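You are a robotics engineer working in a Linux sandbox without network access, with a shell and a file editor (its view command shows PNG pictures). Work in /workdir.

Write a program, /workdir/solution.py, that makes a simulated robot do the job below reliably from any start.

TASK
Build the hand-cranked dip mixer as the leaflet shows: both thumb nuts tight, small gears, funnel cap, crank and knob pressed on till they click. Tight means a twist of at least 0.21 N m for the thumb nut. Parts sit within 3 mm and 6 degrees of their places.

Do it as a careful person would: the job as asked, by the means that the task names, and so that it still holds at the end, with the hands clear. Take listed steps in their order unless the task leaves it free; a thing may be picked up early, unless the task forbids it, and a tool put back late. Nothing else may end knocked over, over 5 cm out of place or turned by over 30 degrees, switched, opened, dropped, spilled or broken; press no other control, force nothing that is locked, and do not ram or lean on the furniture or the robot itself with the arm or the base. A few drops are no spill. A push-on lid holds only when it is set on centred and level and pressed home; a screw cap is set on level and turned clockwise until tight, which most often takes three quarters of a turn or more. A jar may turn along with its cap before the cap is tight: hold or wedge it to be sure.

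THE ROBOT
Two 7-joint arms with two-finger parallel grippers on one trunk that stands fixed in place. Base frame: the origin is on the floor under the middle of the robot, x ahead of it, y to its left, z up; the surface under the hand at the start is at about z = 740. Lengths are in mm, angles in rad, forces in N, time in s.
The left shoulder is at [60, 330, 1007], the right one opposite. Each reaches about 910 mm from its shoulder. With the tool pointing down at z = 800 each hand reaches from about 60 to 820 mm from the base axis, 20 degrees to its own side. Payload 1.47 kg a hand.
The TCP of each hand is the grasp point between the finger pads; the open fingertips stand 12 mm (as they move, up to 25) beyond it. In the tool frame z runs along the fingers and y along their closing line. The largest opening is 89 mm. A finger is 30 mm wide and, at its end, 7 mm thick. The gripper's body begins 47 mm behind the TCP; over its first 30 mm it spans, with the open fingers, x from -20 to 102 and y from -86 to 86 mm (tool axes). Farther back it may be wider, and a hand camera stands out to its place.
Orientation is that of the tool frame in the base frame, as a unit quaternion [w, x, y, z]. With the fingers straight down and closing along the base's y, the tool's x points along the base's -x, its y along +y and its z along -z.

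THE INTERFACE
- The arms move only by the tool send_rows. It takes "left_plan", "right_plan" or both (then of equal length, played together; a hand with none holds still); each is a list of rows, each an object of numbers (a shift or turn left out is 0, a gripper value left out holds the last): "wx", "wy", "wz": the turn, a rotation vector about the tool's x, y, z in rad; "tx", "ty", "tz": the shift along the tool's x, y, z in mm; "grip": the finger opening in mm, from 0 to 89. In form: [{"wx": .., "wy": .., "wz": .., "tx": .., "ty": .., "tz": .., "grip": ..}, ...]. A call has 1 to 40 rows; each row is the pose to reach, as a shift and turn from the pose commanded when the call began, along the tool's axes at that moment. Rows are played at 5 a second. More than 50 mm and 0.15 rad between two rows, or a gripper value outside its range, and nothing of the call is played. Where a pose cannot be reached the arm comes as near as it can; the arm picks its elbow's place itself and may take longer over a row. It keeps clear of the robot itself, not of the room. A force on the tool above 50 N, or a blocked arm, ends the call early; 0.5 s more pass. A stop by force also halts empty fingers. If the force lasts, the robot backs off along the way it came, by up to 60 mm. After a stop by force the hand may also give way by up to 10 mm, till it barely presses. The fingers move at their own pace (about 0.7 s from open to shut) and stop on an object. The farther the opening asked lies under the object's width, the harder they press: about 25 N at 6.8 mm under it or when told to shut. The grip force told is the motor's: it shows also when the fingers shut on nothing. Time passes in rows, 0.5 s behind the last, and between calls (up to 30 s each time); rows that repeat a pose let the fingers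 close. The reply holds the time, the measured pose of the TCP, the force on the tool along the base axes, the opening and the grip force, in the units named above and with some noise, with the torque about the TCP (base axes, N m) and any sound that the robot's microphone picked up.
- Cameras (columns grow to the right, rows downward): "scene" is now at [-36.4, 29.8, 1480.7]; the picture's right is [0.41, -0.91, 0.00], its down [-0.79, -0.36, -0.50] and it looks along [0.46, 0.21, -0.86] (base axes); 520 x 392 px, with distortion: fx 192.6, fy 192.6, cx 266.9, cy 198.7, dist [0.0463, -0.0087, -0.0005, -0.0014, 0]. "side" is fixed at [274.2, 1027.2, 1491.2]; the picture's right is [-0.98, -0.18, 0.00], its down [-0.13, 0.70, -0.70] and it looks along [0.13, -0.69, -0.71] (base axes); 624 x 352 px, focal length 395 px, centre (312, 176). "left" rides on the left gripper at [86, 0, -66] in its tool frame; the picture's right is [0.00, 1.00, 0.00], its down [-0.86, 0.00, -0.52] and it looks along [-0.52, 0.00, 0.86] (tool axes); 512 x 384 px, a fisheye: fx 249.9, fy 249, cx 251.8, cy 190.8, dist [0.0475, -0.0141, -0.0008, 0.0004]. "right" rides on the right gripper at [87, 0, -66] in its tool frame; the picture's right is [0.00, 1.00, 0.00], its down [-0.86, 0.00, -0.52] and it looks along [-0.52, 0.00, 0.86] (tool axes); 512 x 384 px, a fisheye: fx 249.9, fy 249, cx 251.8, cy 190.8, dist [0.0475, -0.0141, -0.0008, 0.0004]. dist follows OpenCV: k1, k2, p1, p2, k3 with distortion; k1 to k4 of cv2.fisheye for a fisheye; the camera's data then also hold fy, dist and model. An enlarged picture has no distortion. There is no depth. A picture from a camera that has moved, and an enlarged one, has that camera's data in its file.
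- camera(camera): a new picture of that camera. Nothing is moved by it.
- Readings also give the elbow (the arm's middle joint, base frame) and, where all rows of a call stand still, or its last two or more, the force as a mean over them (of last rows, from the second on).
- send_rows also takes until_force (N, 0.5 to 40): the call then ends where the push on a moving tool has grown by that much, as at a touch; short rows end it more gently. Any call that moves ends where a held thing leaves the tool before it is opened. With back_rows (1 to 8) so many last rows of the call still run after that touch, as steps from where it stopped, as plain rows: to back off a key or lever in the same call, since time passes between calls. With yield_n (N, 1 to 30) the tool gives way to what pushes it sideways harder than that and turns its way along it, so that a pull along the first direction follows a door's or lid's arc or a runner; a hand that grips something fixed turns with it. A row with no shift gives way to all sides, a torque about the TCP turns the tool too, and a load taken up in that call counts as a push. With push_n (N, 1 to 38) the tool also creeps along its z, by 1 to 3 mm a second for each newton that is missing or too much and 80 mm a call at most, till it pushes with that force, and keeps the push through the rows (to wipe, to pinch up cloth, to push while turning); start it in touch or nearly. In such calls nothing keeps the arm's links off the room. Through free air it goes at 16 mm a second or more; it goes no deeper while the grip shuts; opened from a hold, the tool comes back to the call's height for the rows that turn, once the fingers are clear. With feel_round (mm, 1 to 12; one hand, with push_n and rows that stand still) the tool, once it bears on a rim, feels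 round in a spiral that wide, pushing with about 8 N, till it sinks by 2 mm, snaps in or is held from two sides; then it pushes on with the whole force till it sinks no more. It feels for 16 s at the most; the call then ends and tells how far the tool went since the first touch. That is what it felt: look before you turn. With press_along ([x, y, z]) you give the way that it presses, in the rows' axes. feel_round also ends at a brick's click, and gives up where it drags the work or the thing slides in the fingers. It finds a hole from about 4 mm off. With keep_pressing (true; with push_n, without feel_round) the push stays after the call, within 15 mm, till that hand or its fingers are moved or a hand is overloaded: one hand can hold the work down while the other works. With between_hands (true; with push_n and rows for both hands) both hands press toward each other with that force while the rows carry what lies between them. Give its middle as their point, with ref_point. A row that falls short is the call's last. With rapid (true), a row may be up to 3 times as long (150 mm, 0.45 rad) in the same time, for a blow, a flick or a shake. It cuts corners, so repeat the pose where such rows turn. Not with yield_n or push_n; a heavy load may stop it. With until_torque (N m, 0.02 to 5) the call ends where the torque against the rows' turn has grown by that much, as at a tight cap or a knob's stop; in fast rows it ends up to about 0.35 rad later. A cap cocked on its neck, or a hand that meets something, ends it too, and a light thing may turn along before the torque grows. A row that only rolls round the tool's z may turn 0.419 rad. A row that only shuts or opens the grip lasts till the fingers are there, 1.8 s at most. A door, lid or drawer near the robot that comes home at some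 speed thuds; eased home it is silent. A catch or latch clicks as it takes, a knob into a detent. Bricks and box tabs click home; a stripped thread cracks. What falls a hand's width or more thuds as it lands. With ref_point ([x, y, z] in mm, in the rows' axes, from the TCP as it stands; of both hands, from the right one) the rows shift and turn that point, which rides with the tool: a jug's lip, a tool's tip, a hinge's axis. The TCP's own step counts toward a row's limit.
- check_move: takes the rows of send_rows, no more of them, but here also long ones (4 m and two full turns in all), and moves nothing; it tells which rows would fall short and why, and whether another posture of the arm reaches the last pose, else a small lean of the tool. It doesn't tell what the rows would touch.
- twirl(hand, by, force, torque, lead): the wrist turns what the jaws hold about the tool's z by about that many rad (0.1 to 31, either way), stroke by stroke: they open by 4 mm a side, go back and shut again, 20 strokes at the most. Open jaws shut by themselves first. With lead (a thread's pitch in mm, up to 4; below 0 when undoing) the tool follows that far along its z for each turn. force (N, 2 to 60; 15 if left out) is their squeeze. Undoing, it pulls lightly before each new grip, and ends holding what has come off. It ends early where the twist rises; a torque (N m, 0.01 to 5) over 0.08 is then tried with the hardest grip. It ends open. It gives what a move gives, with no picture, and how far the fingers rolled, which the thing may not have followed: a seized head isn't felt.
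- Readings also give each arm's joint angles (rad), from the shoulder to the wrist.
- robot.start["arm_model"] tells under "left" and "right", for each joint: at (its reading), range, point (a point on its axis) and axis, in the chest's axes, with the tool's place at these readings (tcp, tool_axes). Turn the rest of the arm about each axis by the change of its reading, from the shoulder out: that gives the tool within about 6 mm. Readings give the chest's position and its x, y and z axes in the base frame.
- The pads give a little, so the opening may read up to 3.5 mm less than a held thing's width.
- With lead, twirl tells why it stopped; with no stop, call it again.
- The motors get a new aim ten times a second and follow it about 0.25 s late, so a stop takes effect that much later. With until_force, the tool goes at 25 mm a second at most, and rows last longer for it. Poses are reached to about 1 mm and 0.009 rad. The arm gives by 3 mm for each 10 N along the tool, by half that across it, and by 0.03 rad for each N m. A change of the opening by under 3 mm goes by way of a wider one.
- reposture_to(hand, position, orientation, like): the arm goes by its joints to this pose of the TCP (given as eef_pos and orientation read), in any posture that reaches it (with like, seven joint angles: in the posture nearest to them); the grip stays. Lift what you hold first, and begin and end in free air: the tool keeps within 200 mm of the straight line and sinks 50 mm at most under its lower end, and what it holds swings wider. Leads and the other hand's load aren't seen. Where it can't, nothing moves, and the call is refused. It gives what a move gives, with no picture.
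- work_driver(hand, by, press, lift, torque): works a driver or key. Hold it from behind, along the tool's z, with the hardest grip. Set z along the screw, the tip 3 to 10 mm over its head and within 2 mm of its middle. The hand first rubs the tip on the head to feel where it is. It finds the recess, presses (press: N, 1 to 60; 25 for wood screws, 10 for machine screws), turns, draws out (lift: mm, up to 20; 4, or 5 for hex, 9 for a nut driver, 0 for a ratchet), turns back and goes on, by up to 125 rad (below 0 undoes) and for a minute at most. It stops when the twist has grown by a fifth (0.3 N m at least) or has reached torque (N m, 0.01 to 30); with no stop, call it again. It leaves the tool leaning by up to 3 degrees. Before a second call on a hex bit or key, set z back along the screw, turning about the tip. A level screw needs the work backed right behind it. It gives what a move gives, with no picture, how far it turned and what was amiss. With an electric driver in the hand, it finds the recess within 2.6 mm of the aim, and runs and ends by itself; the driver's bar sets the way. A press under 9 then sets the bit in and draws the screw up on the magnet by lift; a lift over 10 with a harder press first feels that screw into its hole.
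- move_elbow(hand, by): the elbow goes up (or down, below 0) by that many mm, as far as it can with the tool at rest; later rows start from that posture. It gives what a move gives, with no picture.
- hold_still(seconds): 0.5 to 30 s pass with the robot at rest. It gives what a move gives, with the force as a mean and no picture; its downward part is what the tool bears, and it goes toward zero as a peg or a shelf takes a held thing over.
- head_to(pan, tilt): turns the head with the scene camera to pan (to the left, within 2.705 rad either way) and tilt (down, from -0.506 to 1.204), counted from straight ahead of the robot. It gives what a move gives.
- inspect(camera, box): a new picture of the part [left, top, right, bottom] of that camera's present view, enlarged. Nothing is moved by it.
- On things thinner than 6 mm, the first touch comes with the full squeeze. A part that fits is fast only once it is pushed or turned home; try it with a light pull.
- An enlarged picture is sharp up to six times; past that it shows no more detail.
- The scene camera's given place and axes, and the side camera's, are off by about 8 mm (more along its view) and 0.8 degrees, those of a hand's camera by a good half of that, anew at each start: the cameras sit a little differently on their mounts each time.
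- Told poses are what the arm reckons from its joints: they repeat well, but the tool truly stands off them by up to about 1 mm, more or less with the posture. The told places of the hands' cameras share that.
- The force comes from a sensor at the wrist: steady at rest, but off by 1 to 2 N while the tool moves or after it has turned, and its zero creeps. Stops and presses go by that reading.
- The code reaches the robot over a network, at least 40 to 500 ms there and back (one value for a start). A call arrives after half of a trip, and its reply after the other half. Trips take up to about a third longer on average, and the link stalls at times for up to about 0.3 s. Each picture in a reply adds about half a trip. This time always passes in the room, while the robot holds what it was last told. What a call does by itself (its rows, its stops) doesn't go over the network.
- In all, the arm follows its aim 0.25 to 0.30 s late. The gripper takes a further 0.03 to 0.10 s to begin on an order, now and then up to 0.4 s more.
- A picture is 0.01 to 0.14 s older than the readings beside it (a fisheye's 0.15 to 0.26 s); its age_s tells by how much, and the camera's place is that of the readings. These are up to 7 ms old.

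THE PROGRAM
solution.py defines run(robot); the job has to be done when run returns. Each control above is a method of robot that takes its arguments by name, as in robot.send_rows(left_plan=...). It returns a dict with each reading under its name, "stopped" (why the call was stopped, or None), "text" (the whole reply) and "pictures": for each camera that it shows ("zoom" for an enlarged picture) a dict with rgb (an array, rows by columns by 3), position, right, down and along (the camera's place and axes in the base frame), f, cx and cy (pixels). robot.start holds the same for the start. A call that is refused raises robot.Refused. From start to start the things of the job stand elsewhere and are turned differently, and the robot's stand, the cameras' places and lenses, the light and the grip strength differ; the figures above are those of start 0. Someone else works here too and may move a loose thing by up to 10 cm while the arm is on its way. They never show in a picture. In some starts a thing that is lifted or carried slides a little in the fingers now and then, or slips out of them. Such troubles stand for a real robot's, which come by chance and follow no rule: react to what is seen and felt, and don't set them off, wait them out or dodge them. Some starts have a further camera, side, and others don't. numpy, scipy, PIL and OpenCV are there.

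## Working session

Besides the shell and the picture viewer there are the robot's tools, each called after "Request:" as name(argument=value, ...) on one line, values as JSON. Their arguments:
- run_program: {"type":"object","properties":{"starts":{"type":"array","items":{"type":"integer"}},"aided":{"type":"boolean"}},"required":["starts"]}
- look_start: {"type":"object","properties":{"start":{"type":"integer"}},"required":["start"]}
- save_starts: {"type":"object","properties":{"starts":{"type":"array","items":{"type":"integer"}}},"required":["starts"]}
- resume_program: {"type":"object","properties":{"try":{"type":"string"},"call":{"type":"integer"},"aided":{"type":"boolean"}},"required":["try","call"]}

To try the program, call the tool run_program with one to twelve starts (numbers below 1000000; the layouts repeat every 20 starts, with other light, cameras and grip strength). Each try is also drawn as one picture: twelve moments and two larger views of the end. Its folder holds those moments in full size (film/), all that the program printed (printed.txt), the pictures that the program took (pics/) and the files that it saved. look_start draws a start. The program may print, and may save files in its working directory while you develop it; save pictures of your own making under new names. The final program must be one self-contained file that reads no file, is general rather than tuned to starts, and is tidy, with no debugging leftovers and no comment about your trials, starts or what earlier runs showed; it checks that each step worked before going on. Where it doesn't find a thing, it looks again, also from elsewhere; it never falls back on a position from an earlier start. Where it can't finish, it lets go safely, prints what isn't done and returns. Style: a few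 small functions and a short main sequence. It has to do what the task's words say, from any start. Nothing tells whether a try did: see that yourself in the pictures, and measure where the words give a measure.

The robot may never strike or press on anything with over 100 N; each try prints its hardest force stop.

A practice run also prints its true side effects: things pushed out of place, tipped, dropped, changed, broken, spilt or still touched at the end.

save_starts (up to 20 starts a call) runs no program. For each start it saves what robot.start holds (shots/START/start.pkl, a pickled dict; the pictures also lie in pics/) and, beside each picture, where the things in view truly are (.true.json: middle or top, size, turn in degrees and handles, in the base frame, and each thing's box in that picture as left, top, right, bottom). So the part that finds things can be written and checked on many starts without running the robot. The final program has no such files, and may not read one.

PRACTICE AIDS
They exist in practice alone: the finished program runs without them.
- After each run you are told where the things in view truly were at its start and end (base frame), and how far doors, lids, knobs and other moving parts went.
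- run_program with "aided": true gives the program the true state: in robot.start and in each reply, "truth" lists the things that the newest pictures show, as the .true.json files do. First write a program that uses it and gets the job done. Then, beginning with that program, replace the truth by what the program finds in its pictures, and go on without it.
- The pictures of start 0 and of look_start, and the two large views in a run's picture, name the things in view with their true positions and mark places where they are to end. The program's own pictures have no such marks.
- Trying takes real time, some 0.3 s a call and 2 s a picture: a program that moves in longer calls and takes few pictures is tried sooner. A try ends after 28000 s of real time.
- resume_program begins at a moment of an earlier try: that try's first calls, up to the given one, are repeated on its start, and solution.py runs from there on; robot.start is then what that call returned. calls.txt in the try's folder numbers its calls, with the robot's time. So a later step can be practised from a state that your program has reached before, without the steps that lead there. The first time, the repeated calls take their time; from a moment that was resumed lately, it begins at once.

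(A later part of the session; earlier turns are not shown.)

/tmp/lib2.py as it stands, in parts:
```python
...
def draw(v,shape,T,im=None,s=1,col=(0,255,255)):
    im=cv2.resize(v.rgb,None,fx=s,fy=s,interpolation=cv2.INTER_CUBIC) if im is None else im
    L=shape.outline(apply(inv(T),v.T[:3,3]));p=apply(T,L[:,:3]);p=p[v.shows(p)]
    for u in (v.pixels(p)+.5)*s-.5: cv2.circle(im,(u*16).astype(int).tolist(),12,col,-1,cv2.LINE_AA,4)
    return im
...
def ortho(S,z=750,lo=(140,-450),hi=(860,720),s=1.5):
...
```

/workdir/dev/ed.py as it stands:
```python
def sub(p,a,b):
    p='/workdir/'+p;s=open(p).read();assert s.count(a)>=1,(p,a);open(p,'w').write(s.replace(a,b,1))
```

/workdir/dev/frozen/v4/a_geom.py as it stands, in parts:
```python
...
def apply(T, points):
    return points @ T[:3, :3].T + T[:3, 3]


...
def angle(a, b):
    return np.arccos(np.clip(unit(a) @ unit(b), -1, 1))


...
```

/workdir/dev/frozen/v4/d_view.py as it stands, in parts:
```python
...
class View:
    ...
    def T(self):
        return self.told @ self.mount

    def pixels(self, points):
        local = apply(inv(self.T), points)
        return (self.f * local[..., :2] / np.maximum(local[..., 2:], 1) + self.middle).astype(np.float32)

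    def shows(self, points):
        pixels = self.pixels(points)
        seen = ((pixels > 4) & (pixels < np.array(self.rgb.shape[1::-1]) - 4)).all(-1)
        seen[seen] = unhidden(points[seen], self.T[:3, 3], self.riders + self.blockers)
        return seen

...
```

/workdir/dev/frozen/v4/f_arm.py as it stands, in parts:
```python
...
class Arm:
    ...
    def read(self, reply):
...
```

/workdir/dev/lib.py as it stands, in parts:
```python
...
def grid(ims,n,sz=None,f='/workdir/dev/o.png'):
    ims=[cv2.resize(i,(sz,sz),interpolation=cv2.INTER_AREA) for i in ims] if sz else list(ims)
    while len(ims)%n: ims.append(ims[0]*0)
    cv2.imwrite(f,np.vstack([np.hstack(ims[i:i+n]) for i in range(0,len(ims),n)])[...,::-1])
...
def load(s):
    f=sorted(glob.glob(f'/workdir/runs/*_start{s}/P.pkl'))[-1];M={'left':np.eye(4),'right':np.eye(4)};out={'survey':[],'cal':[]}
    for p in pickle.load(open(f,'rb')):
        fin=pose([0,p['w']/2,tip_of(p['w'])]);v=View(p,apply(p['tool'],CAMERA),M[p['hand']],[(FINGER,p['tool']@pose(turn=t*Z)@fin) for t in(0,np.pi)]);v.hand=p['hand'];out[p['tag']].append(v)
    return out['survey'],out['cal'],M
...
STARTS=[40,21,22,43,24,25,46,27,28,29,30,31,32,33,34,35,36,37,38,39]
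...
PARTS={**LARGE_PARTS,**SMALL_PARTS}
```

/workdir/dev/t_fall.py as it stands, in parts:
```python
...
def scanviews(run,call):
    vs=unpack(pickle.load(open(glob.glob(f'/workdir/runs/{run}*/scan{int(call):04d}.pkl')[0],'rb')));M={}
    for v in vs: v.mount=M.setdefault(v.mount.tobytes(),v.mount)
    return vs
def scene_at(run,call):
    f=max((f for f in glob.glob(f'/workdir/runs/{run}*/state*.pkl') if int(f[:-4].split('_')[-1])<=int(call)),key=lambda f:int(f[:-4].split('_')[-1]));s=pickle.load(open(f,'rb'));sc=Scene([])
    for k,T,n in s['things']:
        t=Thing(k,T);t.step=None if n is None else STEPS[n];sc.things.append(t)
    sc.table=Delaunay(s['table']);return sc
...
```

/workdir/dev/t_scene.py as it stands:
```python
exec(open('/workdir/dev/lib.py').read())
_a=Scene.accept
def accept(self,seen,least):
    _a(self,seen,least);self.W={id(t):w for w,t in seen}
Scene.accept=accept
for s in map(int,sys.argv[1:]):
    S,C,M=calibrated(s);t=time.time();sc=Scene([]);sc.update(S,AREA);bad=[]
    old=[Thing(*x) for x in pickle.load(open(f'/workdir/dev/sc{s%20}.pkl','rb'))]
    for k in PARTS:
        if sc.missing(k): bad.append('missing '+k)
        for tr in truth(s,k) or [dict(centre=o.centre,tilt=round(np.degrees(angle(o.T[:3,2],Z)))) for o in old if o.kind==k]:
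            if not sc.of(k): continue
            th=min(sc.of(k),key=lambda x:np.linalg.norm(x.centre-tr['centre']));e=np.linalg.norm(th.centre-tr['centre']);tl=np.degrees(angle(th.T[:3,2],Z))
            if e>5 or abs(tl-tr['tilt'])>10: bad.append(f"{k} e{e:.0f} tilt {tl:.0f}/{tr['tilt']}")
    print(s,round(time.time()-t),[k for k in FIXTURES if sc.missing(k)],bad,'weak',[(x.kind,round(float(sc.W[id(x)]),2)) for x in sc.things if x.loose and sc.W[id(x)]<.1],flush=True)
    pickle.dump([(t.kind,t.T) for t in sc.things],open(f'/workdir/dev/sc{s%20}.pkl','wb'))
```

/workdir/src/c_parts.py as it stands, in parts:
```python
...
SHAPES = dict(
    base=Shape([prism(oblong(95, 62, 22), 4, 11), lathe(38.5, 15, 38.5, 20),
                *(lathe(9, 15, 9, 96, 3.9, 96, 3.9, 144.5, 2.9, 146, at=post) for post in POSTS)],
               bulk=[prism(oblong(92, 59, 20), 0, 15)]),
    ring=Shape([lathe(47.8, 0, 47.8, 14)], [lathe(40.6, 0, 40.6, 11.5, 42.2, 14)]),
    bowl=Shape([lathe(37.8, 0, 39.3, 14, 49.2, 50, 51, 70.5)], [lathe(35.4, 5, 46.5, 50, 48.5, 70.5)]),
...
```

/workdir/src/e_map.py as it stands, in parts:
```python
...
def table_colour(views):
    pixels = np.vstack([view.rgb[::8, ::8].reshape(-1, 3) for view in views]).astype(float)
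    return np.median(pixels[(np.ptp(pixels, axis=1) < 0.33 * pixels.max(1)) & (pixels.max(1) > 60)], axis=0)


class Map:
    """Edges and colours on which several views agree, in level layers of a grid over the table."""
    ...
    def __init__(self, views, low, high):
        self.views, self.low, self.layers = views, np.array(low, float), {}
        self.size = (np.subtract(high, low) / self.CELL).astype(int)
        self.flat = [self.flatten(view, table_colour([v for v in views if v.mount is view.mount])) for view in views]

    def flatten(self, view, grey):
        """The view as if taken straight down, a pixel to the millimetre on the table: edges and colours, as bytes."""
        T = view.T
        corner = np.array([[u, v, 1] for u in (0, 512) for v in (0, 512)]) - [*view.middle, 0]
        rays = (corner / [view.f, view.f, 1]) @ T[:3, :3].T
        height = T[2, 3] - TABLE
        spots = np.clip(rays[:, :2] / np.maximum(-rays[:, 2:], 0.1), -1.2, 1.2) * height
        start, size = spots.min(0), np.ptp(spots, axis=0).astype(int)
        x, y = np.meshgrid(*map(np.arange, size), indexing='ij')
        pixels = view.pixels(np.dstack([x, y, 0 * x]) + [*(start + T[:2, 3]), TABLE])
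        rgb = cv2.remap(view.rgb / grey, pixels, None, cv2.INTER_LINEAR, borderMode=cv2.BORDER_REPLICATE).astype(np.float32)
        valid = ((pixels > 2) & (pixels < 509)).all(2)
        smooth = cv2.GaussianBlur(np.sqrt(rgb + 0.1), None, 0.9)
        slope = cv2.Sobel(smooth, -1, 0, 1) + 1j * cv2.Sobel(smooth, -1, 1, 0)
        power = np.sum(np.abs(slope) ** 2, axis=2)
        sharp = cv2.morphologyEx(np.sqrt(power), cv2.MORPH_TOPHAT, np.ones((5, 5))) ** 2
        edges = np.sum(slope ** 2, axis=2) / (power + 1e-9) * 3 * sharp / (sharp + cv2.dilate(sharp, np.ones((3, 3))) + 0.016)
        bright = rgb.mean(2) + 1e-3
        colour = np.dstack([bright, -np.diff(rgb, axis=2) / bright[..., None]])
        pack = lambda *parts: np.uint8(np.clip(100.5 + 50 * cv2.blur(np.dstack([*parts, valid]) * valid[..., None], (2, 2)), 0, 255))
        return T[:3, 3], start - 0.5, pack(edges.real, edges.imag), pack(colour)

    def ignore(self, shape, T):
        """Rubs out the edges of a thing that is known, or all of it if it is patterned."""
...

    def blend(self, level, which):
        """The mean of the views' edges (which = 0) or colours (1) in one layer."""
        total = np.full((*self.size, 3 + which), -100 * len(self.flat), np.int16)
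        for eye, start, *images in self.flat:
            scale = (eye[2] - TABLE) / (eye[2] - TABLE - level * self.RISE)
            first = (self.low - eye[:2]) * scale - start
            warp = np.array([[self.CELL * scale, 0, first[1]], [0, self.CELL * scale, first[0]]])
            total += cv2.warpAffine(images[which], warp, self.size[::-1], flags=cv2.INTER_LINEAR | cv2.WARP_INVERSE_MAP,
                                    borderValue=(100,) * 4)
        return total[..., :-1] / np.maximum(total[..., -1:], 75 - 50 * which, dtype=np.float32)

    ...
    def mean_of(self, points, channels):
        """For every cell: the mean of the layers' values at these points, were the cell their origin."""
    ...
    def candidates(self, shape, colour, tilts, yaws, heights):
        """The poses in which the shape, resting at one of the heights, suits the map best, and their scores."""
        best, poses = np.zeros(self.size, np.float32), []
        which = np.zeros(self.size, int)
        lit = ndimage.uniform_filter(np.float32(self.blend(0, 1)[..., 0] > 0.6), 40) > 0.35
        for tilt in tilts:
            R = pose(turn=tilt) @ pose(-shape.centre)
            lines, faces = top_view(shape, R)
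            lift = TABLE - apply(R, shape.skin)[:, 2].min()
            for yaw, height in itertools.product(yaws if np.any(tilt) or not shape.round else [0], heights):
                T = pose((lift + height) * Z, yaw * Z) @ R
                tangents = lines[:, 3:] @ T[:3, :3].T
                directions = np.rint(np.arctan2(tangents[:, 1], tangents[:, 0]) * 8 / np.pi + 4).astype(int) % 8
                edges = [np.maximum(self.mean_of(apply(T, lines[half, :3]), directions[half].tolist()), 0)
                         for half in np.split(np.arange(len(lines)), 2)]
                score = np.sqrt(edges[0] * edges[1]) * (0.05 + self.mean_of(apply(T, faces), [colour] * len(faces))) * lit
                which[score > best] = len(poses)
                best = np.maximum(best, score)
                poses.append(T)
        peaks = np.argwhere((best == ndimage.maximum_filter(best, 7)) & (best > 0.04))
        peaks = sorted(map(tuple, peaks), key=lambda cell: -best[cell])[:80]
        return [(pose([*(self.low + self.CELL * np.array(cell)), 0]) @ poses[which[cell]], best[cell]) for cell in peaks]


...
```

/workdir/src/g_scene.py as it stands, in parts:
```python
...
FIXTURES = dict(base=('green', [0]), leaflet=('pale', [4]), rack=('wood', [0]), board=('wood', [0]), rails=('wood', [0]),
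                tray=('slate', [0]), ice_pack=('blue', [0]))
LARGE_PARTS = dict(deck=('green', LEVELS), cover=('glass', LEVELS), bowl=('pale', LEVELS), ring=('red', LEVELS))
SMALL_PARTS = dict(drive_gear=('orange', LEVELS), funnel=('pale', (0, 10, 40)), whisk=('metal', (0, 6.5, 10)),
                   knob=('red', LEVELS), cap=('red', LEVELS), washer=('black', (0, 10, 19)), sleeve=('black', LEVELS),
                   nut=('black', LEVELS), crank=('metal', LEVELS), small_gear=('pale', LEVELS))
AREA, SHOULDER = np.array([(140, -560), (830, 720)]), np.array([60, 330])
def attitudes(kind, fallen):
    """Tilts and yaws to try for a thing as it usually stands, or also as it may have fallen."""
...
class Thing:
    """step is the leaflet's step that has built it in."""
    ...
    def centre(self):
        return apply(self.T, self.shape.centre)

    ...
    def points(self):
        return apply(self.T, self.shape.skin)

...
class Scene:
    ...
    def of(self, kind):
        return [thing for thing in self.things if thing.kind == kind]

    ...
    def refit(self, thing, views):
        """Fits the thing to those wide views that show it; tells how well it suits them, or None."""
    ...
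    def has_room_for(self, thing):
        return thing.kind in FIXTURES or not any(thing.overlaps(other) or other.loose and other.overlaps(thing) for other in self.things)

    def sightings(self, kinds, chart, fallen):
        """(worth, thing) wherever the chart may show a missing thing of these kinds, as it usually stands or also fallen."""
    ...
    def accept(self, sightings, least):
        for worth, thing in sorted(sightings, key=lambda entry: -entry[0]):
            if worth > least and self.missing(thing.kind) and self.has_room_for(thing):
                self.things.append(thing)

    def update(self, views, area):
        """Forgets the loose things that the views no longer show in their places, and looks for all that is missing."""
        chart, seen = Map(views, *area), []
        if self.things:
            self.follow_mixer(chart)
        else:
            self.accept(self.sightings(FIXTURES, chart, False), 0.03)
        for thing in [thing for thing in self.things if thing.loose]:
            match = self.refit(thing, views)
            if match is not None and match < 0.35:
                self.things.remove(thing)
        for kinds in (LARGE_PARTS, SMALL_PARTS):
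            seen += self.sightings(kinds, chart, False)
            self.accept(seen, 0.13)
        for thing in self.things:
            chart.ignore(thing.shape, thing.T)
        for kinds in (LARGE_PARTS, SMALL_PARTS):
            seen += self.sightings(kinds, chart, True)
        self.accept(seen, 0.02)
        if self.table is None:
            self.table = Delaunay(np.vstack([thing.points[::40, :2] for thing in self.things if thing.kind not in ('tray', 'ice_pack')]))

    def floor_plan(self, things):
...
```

```bash
cd /workdir; ls runs | tail -30; ls runs/019_start80 | head -30; ls runs/019_start80 | grep scan; ls runs/019_start98 | grep scan
```

```text
012_start36
012_start37
012_start39
013_start42
014_start42
015_start42
016_start47
017_start60
017_start61
017_start63
017_start64
017_start66
017_start67
017_start69
017_start72
017_start73
017_start74
017_start76
017_start78
018_start41
019_start80
019_start83
019_start84
019_start86
019_start87
019_start89
019_start91
019_start94
019_start96
019_start98
calls.txt
film
film.png
fit002.jpg
fit002.pkl
fit003.jpg
fit003.pkl
fit004.jpg
fit004.pkl
fit005.jpg
fit005.pkl
fit006.jpg
fit006.pkl
fit007.jpg
fit007.pkl
fit009.jpg
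fit009.pkl
fit010.jpg
fit010.pkl
fit011.jpg
fit011.pkl
fit012.jpg
fit012.pkl
fit013.jpg
fit013.pkl
fit014.jpg
fit014.pkl
fit015.jpg
fit015.pkl
fit016.jpg
scan0188.pkl
scan0204.pkl
scan0250.pkl
scan0265.pkl
scan0314.pkl
scan0329.pkl
scan0472.pkl
scan0495.pkl
scan0520.pkl
scan0556.pkl
scan0656.pkl
scan0683.pkl
scan0784.pkl
scan0810.pkl
scan0910.pkl
scan0937.pkl
scan1036.pkl
scan1056.pkl
scan1082.pkl
scan1109.pkl
scan1207.pkl
scan1228.pkl
scan1328.pkl
scan1350.pkl
scan1376.pkl
scan0186.pkl
scan0201.pkl
scan0399.pkl
scan0424.pkl
scan0441.pkl
scan0466.pkl
scan0565.pkl
scan0589.pkl
scan0614.pkl
scan0713.pkl
scan0729.pkl
scan0828.pkl
scan0854.pkl
scan0877.pkl
scan0975.pkl
scan1003.pkl
scan1103.pkl
scan1127.pkl
scan1151.pkl
```

```bash
cd /workdir; export OMP_NUM_THREADS=1 OPENBLAS_NUM_THREADS=1; ls -la runs/019_start80/scan*.pkl | awk '$5>1000000{print $9,$5}'; cat > /tmp/v.py <<'E'
exec(open('/workdir/dev/t_fall.py').read().split("if __name__")[0])
vs=scanviews('019_start80',656);print(len(vs))
im=ortho(vs,750,(100,-560),(860,720),1.1);cv2.imwrite('/workdir/dev/o1.png',im[...,::-1])
E
python3 /tmp/v.py; grep -n "TROUBLE\|update" runs/019_start80/log.txt | cut -c1-250 | head -30
```

```text
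runs/019_start80/scan0656.pkl 2278014
runs/019_start80/scan0784.pkl 2238373
runs/019_start80/scan0910.pkl 2265415
runs/019_start80/scan1036.pkl 2249341
runs/019_start80/scan1207.pkl 2262793
runs/019_start80/scan1328.pkl 2236231
32
16:[139 t213] update 32 174s missing [] new [('board', [332, -56, 755], 0), ('rack', [483, -16, 779], 0), ('base', [395, 219, 813], 0), ('leaflet', [676, 145, 875], 60), ('rails', [469, 569, 747], 0), ('ring', [334, 416, 748], 1), ('deck', [363, 594,
47:[188 t324] update 5 2s missing [] new []
50:[204 t346] update 5 2s missing [] new []
86:[250 t442] update 5 1s missing [] new []
89:[265 t464] update 5 2s missing [] new []
142:[314 t563] update 5 1s missing [] new []
144:[329 t584] update 5 1s missing [] new []
230:[455 t834] TROUBLE the bowl does not go home
236:[472 t856] update 5 4s missing ['knob'] new []
240:[476 t866] TROUBLE the bowl is not in the fingers as it should be
246:[495 t892] update 5 4s missing ['knob'] new []
258:[520 t936] update 5 2s missing [] new [('knob', [360, 573, 758], 11)]
280:[538 t967] TROUBLE the bowl has slipped out of the fingers
285:[556 t993] update 5 5s missing ['bowl'] new []
289:[656 t1132] update 32 19s missing [] new [('bowl', [231, 200, 799], 77)]
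293:[667 t1172] TROUBLE the bowl is not where it was
298:[683 t1194] update 5 6s missing ['bowl'] new [('nut', [229, 129, 749], 3)]
302:[784 t1334] update 32 17s missing [] new [('bowl', [230, 21, 795], 77)]
306:[788 t1360] TROUBLE refused: it found no way there; nothing moved
310:[810 t1396] update 5 5s missing ['bowl'] new []
314:[910 t1536] update 32 18s missing [] new [('bowl', [230, 300, 795], 77)]
318:[919 t1572] TROUBLE the bowl is not where it was
322:[937 t1598] update 5 5s missing ['bowl'] new []
326:[1036 t1735] update 32 20s missing [] new [('bowl', [230, -401, 793], 77)]
330:[1040 t1766] TROUBLE refused: it found no way there; nothing moved
334:[1056 t1788] update 5 6s missing [] new []
339:[1065 t1810] TROUBLE the bowl is not where it was
343:[1082 t1835] update 5 5s missing [] new [('bowl', [224, -669, 786], 80)]
348:[1091 t1855] TROUBLE the bowl is not where it was
352:[1109 t1882] update 5 5s missing ['bowl'] new []
```

View /workdir/dev/o1.png

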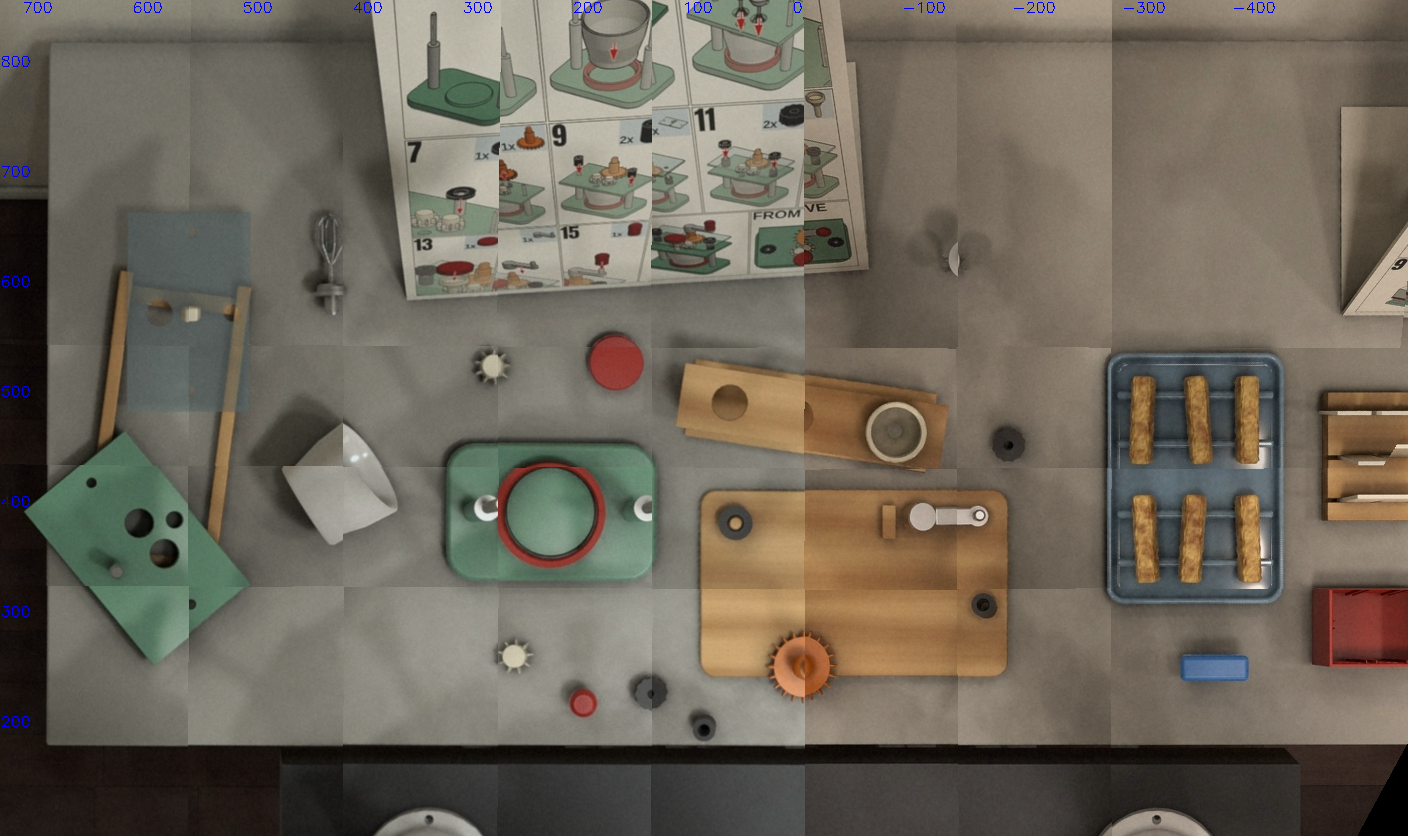

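```bash
cd /workdir; grep -H "TROUBLE" runs/01[3-9]*/log.txt | grep -v "019_start86\|019_start80\|019_start98" | sed 's/runs.//; s/.log.txt//' | cut -c1-140; for r in 80 86 98; do grep -H TROUBLE runs/019_start$r/log.txt | head -4 | sed 's/runs.//; s/.log.txt//'| cut -c1-140; done; for r in runs/019*; do tail -1 $r/log.txt; done
```

```text
013_start42:[724 t939] TROUBLE the nut had to be put down for a better grip
017_start60:[158 t331] TROUBLE the whisk has slipped out of the fingers
017_start60:[202 t424] TROUBLE the whisk has slipped out of the fingers
017_start60:[222 t463] TROUBLE no clear way
017_start60:[450 t892] TROUBLE refused: it found no way there; nothing moved
017_start60:[477 t947] TROUBLE the whisk is not where it was
017_start60:[592 t1136] TROUBLE no whisk is in sight
017_start60:[714 t1391] TROUBLE the whisk is not where it was
017_start60:[738 t1438] TROUBLE the whisk is not where it was
017_start60:[760 t1483] TROUBLE refused: it found no way there; nothing moved
017_start60:[781 t1521] TROUBLE refused: it found no way there; nothing moved
017_start60:[803 t1562] TROUBLE refused: it found no way there; nothing moved
017_start69:[146 t272] TROUBLE refused: it found no way there; nothing moved
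017_start69:[172 t317] TROUBLE refused: it found no way there; nothing moved
017_start69:[202 t365] TROUBLE refused: it found no way there; nothing moved
017_start69:[501 t882] TROUBLE the small_gear is no longer where it was
017_start69:[501 t882] TROUBLE no clear way
017_start69:[501 t882] TROUBLE no clear way
017_start69:[501 t882] TROUBLE no clear way
017_start69:[501 t882] TROUBLE no clear way
017_start69:[501 t882] TROUBLE no clear way
017_start69:[501 t882] TROUBLE no clear way
017_start69:[501 t882] TROUBLE no clear way
017_start69:[501 t882] TROUBLE no clear way
017_start69:[501 t882] TROUBLE no clear way
017_start69:[501 t882] TROUBLE no clear way
017_start72:[416 t810] TROUBLE the whisk does not go home
017_start72:[791 t1469] TROUBLE the sleeve has slipped out of the fingers
019_start83:[257 t342] TROUBLE the bowl is no longer where it was
019_start83:[501 t666] TROUBLE the fingers did not close on the small_gear
019_start83:[536 t710] TROUBLE the small_gear has slipped out of the fingers
019_start84:[417 t571] TROUBLE refused: it found no way there; nothing moved
019_start89:[360 t557] TROUBLE the whisk does not sit as it should
019_start94:[876 t1430] TROUBLE the crank has slipped out of the fingers
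019_start96:[607 t960] TROUBLE the sleeve is no longer where it was
019_start80:[455 t834] TROUBLE the bowl does not go home
019_start80:[476 t866] TROUBLE the bowl is not in the fingers as it should be
019_start80:[538 t967] TROUBLE the bowl has slipped out of the fingers
019_start80:[667 t1172] TROUBLE the bowl is not where it was
019_start86:[328 t468] TROUBLE the whisk has slipped out of the fingers
019_start86:[761 t1222] TROUBLE the nut has slipped out of the fingers
019_start86:[1249 t2163] TROUBLE the crank cannot be taken in a way that suits
019_start86:[1610 t2814] TROUBLE the crank cannot be taken in a way that suits
019_start98:[382 t487] TROUBLE the whisk is not where it was
019_start98:[407 t518] TROUBLE the whisk is not where it was
019_start98:[425 t563] TROUBLE no place to look from
019_start98:[449 t616] TROUBLE the whisk is not where it was
[1377 t2328] END
[1128 t1827] END
[972 t1618] END
[5280 t9382] END
[1128 t1786] END
[1056 t1909] END
[1036 t1619] END
[1015 t1602] END
[1035 t1948] END
[1153 t1462] END
```

```bash
cd /workdir; export OMP_NUM_THREADS=1 OPENBLAS_NUM_THREADS=1; cat > /tmp/v.py <<'E'
exec(open('/workdir/dev/lib.py').read())
ims=[]
for s in STARTS:
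    S,C,M=load(s);im=ortho(S,741,(60,-620),(420,780),.3*1.15);ims.append(im)
grid(ims,3)
E
python3 /tmp/v.py
```

```text
(no output)
```

View /workdir/dev/o.png

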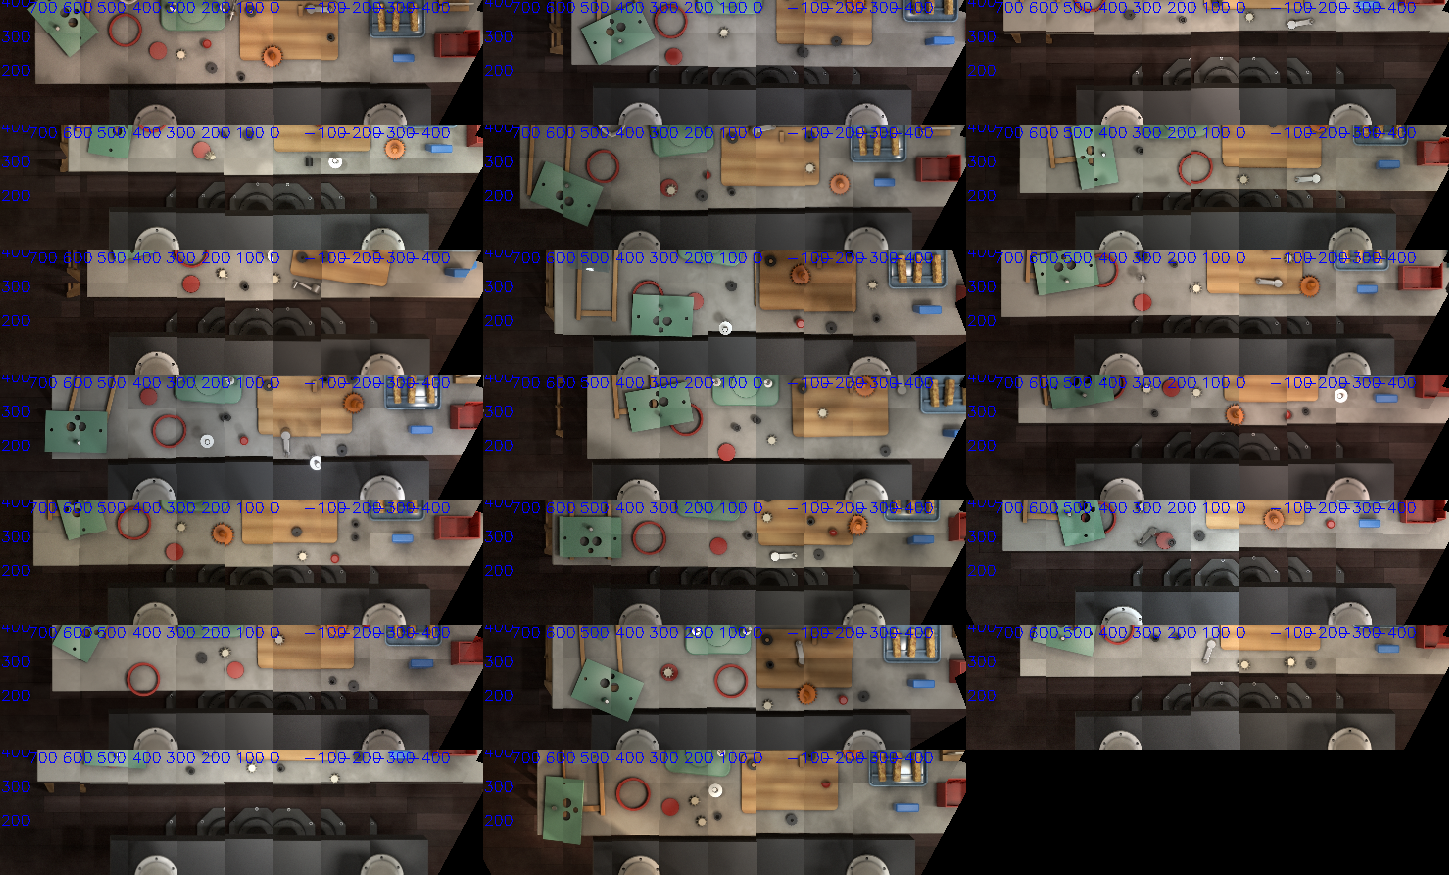

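```bash
cd /workdir; export OMP_NUM_THREADS=1 OPENBLAS_NUM_THREADS=1; python3 - <<'E'
exec(open('/workdir/dev/ed.py').read())
sub('src/e_map.py',"""        pack = lambda *parts: np.uint8(np.clip(100.5 + 50 * cv2.blur(np.dstack([*parts, valid]) * valid[..., None], (2, 2)), 0, 255))
        return T[:3, 3], start - 0.5, pack(edges.real, edges.imag), pack(colour)""",
"""        floor = cv2.dilate(cv2.erode(np.uint8((bright < 0.5) | ~valid), np.ones((41, 41))), np.ones((51, 51))) > 0
        floor &= cv2.dilate(np.uint8(bright < 0.5), np.ones((11, 11))) > 0
        pack = lambda used, *parts: np.uint8(np.clip(100.5 + 50 * cv2.blur(np.dstack([*parts, used]) * used[..., None], (2, 2)), 0, 255))
        return T[:3, 3], start - 0.5, pack(valid & ~floor, edges.real, edges.imag), pack(valid, colour)""")
E
python3 dev/t_fall.py 019_start80:656:bowl:420:425 019_start98:565:whisk:558:11 & cat > /tmp/v.py <<'E'
exec(open('/workdir/dev/t_fall.py').read().split("if __name__")[0])
vs=scanviews('019_start98',565);P=np.array([558,11,755.]);ims=[]
for v in vs:
    u=v.pixels(P[None])[0]
    if (u>60).all() and (u<452).all(): ims.append(cv2.getRectSubPix(v.rgb,(170,170),tuple(map(float,u))))
print(len(ims));grid(ims[:8],4,350)
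E
python3 /tmp/v.py; wait
```

```text
4
019_start80:656:bowl:420:425 32
   0   [230. 246. 797.] 77 77 score 0.273 m 0.56
   1   [230. 270. 796.] 77 77 score 0.267 m 0.50
   2   [231. 200. 799.] 77 77 score 0.262 m 0.60
   3   [230. 224. 798.] 77 77 score 0.238 m 0.57
   7 * [418. 415. 785.] 77 80 score 0.208 m 0.59
019_start98:565:whisk:558:11 32
   0   [ 722. -482.  785.] 43 43 score 0.208 m 0.00
   1   [ 521. -465.  777.] 92 103 score 0.199 m 0.46
   2   [ 742. -504.  756.] 92 92 score 0.199 m 0.00
   3   [ 738. -528.  766.] 92 92 score 0.190 m 0.00
   47 * [560.  11. 760.] 77 80 score 0.120 m 0.36
```

View /workdir/dev/o.png

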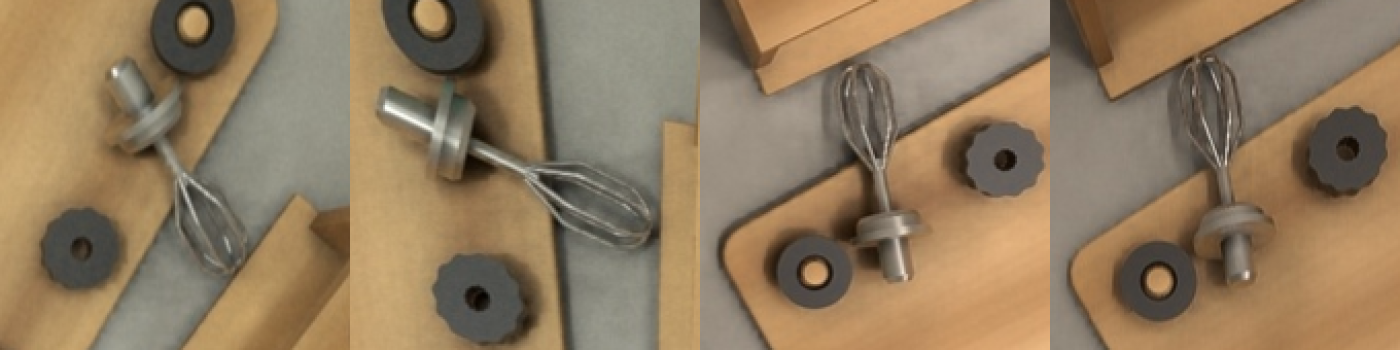

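```bash
cd /workdir; export OMP_NUM_THREADS=1 OPENBLAS_NUM_THREADS=1; cat > /tmp/v.py <<'E'
exec(open('/workdir/dev/t_fall.py').read().split("if __name__")[0])
vs=scanviews('019_start80',656);sc=scene_at('019_start80',656);ch=Map(vs,*AREA);kind='bowl'
for t in sc.things: ch.ignore(t.shape,t.T)
g=[(t,s) for T,s in ch.candidates(SHAPES[kind],PARTS[kind][0],*attitudes(kind,True),PARTS[kind][1])[:3] if sc.has_room_for(t:=Thing(kind,T))]
t=g[0][0];sc.refit(t,vs);ims=[]
for v in vs:
    if v.shows(t.points[::30]).mean()>.25: ims.append(draw(v,t.shape,t.T))
print(len(ims));grid(ims[:4],4,400)
E
python3 /tmp/v.py; wait
```

```text
5
```

View /workdir/dev/o.png

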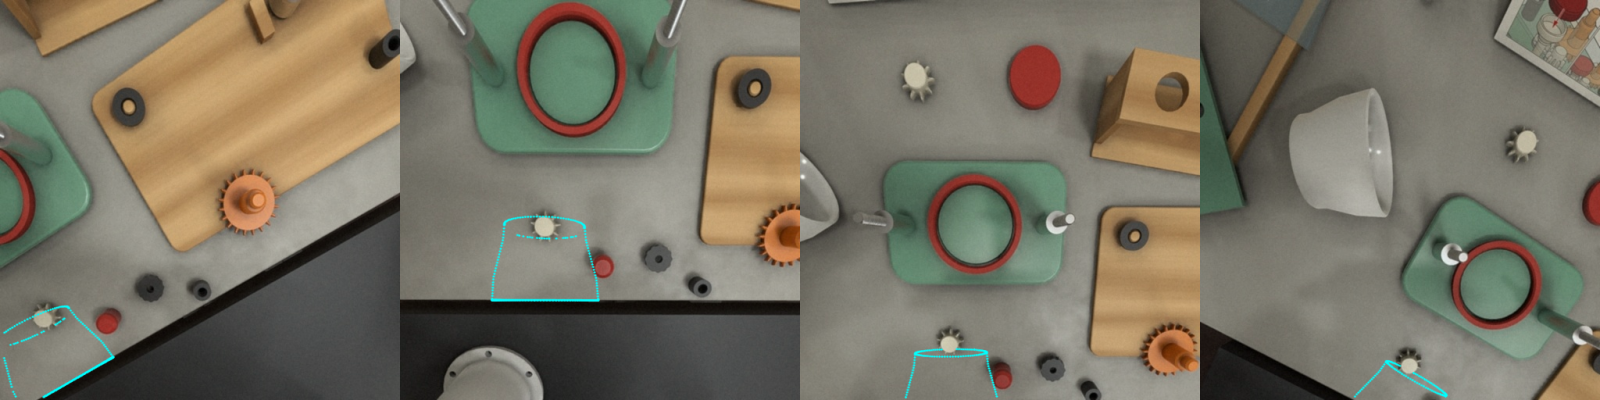

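```bash
cd /workdir; export OMP_NUM_THREADS=1 OPENBLAS_NUM_THREADS=1; python3 - <<'E'
exec(open('/workdir/dev/ed.py').read())
sub('src/e_map.py',"""        floor = cv2.dilate(cv2.erode(np.uint8((bright < 0.5) | ~valid), np.ones((41, 41))), np.ones((51, 51))) > 0
        floor &= cv2.dilate(np.uint8(bright < 0.5), np.ones((11, 11))) > 0
""","""        floor = cv2.dilate(cv2.erode(np.uint8(bright < 0.6), np.ones((45, 45))), np.ones((55, 55))) > 0
""")
sub('src/e_map.py',"""        self.flat = [self.flatten(view, table_colour([v for v in views if v.mount is view.mount])) for view in views]
""","""        self.flat = [self.flatten(view, table_colour([v for v in views if v.mount is view.mount])) for view in views]
        self.likely = np.float32(ndimage.uniform_filter(np.float32(self.blend(0, 1)[..., 0] > 0.6), 40) > 0.35)
""")
sub('src/e_map.py',"""        lit = ndimage.uniform_filter(np.float32(self.blend(0, 1)[..., 0] > 0.6), 40) > 0.35
""","")
sub('src/e_map.py',"""                score = np.sqrt(edges[0] * edges[1]) * (0.05 + self.mean_of(apply(T, faces), [colour] * len(faces))) * lit
""","""                score = 2 * edges[0] * edges[1] / (edges[0] + edges[1] + 1e-6) * self.likely
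                score *= 0.05 + self.mean_of(apply(T, faces), [colour] * len(faces))
""")
sub('src/e_map.py',"""    def blend(self""","""    def favour(self, region):
        \"\"\"Makes a place the less likely, the farther it is outside the region (a triangulation).\"\"\"
        outside = region.find_simplex(np.moveaxis(np.indices(self.size), 0, -1) * self.CELL + self.low) < 0
        self.likely /= 1 + (ndimage.distance_transform_edt(outside) * self.CELL / 120) ** 2

    def blend(self""")
sub('dev/t_fall.py',"    for t in sc.things: ch.ignore","    ch.favour(sc.table)\n    for t in sc.things: ch.ignore")
E
python3 dev/t_fall.py 019_start80:656:bowl:420:425 019_start80:556:bowl:420:425 &  python3 dev/t_fall.py 019_start98:565:whisk:558:11 019_start98:713:whisk:558:11; wait
```

```text
019_start80:656:bowl:420:425 32
   0   [231. 200. 799.] 77 77 score 0.229 m 0.60
   1   [410. 410. 786.] 85 81 score 0.225 m 0.28
   2   [231. 118. 802.] 77 77 score 0.220 m 0.56
   3 * [418. 415. 785.] 77 80 score 0.206 m 0.59
   6 * [418. 415. 785.] 85 80 score 0.182 m 0.59
   7 * [418. 415. 785.] 85 80 score 0.176 m 0.58
019_start80:556:bowl:420:425 5
   0 * [418. 415. 786.] 85 80 score 0.331 m 0.68
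   1   [400. 409. 789.] 85 85 score 0.276 m 0.24
   2   [384. 409. 797.] 92 90 score 0.242 m 0.18
   3 * [418. 415. 786.] 85 80 score 0.228 m 0.68
019_start98:565:whisk:558:11 32
   0   [ 588. -432.  795.] 14 17 score 0.162 m 0.26
   1   [ 722. -482.  785.] 43 43 score 0.157 m 0.00
   2   [ 586. -450.  785.] 14 15 score 0.153 m 0.27
   3   [ 469. -319.  779.] 29 33 score 0.142 m 0.25
   29 * [560.  12. 760.] 77 78 score 0.114 m 0.35
019_start98:713:whisk:558:11 32
   0   [ 584. -432.  801.] 14 17 score 0.171 m 0.27
   1   [ 592. -453.  783.] 14 22 score 0.171 m 0.26
   2   [ 598. -447.  785.] 14 9 score 0.168 m 0.27
   3   [ 612. -432.  798.] 14 18 score 0.161 m 0.26
   42 * [560.  11. 759.] 85 83 score 0.108 m 0.34
```

```bash
cd /workdir; export OMP_NUM_THREADS=1 OPENBLAS_NUM_THREADS=1; cat > /tmp/v.py <<'E'
exec(open('/workdir/dev/t_fall.py').read().split("if __name__")[0])
vs=scanviews('019_start80',656);sc=scene_at('019_start80',656);ch=Map(vs,*AREA);kind='bowl'
for t in sc.things: ch.ignore(t.shape,t.T)
ims=[]
for lv in (0,20,36):
    b=ch.blend(lv,0);im=np.uint8(np.clip(np.linalg.norm(b,axis=2)*200,0,255))[::-1,::-1];ims.append(np.dstack([im]*3))
b=ch.blend(20,1);im=np.uint8(np.clip(b[...,0]*120,0,255))[::-1,::-1];ims.append(np.dstack([im]*3))
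grid(ims,2)
E
python3 /tmp/v.py; wait
```

```text
(no output)
```

View /workdir/dev/o.png

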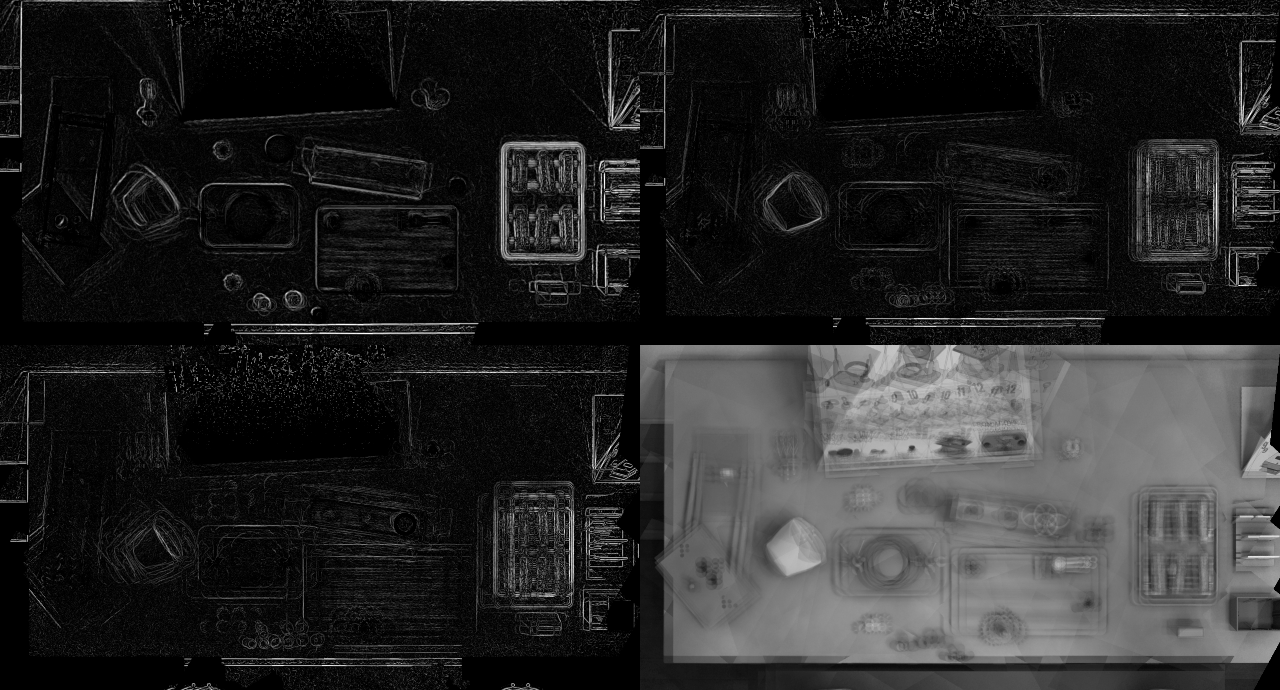

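```bash
cd /workdir; export OMP_NUM_THREADS=1 OPENBLAS_NUM_THREADS=1; python3 - <<'E'
exec(open('/workdir/dev/ed.py').read())
sub('src/e_map.py',"""cv2.dilate(cv2.erode(np.uint8(bright < 0.6), np.ones((45, 45))), np.ones((55, 55))) > 0
""","""cv2.dilate(cv2.erode(np.uint8(bright < 0.45), np.ones((4, 71))), np.ones((15, 81))) > 0
""")
sub('src/g_scene.py',"""        for kinds in (LARGE_PARTS, SMALL_PARTS):
            seen += self.sightings(kinds, chart, False)
            self.accept(seen, 0.13)
        for thing in self.things:
""","""        for kinds in (LARGE_PARTS, SMALL_PARTS):
            seen += self.sightings(kinds, chart, False)
            self.accept(seen, 0.13)
        chart.favour(self.table or self.extent())
        for thing in self.things:
""")
sub('src/g_scene.py',"""        if self.table is None:
            self.table = Delaunay(np.vstack([thing.points[::40, :2] for thing in self.things if thing.kind not in ('tray', 'ice_pack')]))
""","""        self.table = self.table or self.extent()

    def extent(self):
        \"\"\"The part of the table that the things of the job span.\"\"\"
        return Delaunay(np.vstack([thing.points[::40, :2] for thing in self.things if thing.kind not in ('tray', 'ice_pack')]))
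""")
E
cat > /tmp/v.py <<'E'
exec(open('/workdir/dev/t_fall.py').read().split("if __name__")[0])
for run,call,kind,P in (('019_start98',565,'whisk',(558,11)),):
    vs=scanviews(run,call);sc=scene_at(run,call);P=np.array(P)
    sc.things.remove(min(sc.of(kind),key=lambda t:np.linalg.norm(t.centre[:2]-P)))
    ch=Map(vs,*AREA);sc.accept(sc.sightings(FIXTURES,ch,False),.03);print([(t.kind,t.centre.round()) for t in sc.things if t.kind in('tray','ice_pack')])
    ch.favour(sc.table)
    for t in sc.things: ch.ignore(t.shape,t.T)
    g=[(t,s) for T,s in ch.candidates(SHAPES[kind],PARTS[kind][0],*attitudes(kind,True),PARTS[kind][1]) if sc.has_room_for(t:=Thing(kind,T))]
    for i,(t,s) in enumerate(g[:14]):
        b=round(np.degrees(angle(t.T[:3,2],Z)));m=sc.refit(t,vs) or 0;print('  ',i,t.centre.round(),b,round(np.degrees(angle(t.T[:3,2],Z))),'score %.3f m %.2f'%(s,m))
E
python3 dev/t_fall.py 019_start80:656:bowl:420:425 & python3 /tmp/v.py; wait
```

```text
[('tray', array([ 575., -367.,  753.])), ('ice_pack', array([ 405., -380.,  771.]))]
   0 [ 722. -482.  785.] 43 43 score 0.157 m 0.00
   1 [722. 658. 799.] 14 17 score 0.125 m 0.19
   2 [744. 645. 782.] 14 26 score 0.123 m 0.14
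   3 [ 742. -504.  756.] 92 92 score 0.121 m 0.00
   4 [ 700. -490.  787.] 29 29 score 0.114 m 0.00
   5 [558.  10. 758.] 77 76 score 0.114 m 0.36
   6 [ 714. -490.  785.] 14 14 score 0.107 m 0.00
   7 [ 714. -478.  785.] 43 43 score 0.105 m 0.00
   8 [ 718. -512.  756.] 92 92 score 0.104 m 0.00
   9 [ 714. -470.  781.] 43 43 score 0.098 m 0.00
   10 [ 588. -450.  785.] 14 15 score 0.096 m 0.26
   11 [ 736. -528.  758.] 77 77 score 0.094 m 0.00
   12 [ 654. -486.  756.] 92 91 score 0.092 m 0.22
   13 [734. 688. 766.] 60 61 score 0.091 m 0.12
019_start80:656:bowl:420:425 32
   0   [412. 411. 786.] 85 82 score 0.225 m 0.30
   1 * [418. 415. 785.] 77 80 score 0.206 m 0.59
   2   [392. 402. 792.] 92 91 score 0.182 m 0.17
   3 * [418. 415. 785.] 85 80 score 0.182 m 0.59
   4 * [426. 423. 788.] 85 84 score 0.176 m 0.24
```

```bash
cd /workdir; export OMP_NUM_THREADS=1 OPENBLAS_NUM_THREADS=1; sed -i 's/itertools.islice(guesses, 10 if fallen or kind == .rails. else 5)/itertools.islice(guesses, 16 if fallen or kind == '"'rails'"' else 5)/' src/g_scene.py; grep -n "islice(guesses" src/g_scene.py; mkdir -p dev/scbak; cp dev/sc*.pkl dev/scbak/; (python3 dev/t_scene.py 40 21 22 43 24 25 46 27 28 29 > /tmp/s1.log 2>&1 &  python3 dev/t_scene.py 30 31 32 33 34 35 36 37 38 39 > /tmp/s2.log 2>&1; wait); cat /tmp/s1.log /tmp/s2.log
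```

```text
194:            for thing, score in itertools.islice(guesses, 16 if fallen or kind == 'rails' else 5):
40 54 [] [] weak [('whisk', 0.04)]
21 37 [] [] weak []
22 41 [] [] weak []
43 52 [] [] weak []
24 58 [] [] weak []
25 51 [] ['washer e3 tilt 16/0'] weak []
46 54 [] [] weak []
27 47 [] [] weak [('funnel', 0.09)]
28 53 [] [] weak []
29 55 [] [] weak []
30 57 [] [] weak []
31 44 [] [] weak [('ring', 0.08)]
32 34 [] [] weak []
33 43 [] [] weak []
34 66 [] [] weak [('crank', 0.09)]
35 48 [] [] weak []
36 49 [] [] weak []
37 44 [] [] weak []
38 54 [] [] weak [('whisk', 0.06), ('cap', 0.04)]
39 38 [] [] weak []
```

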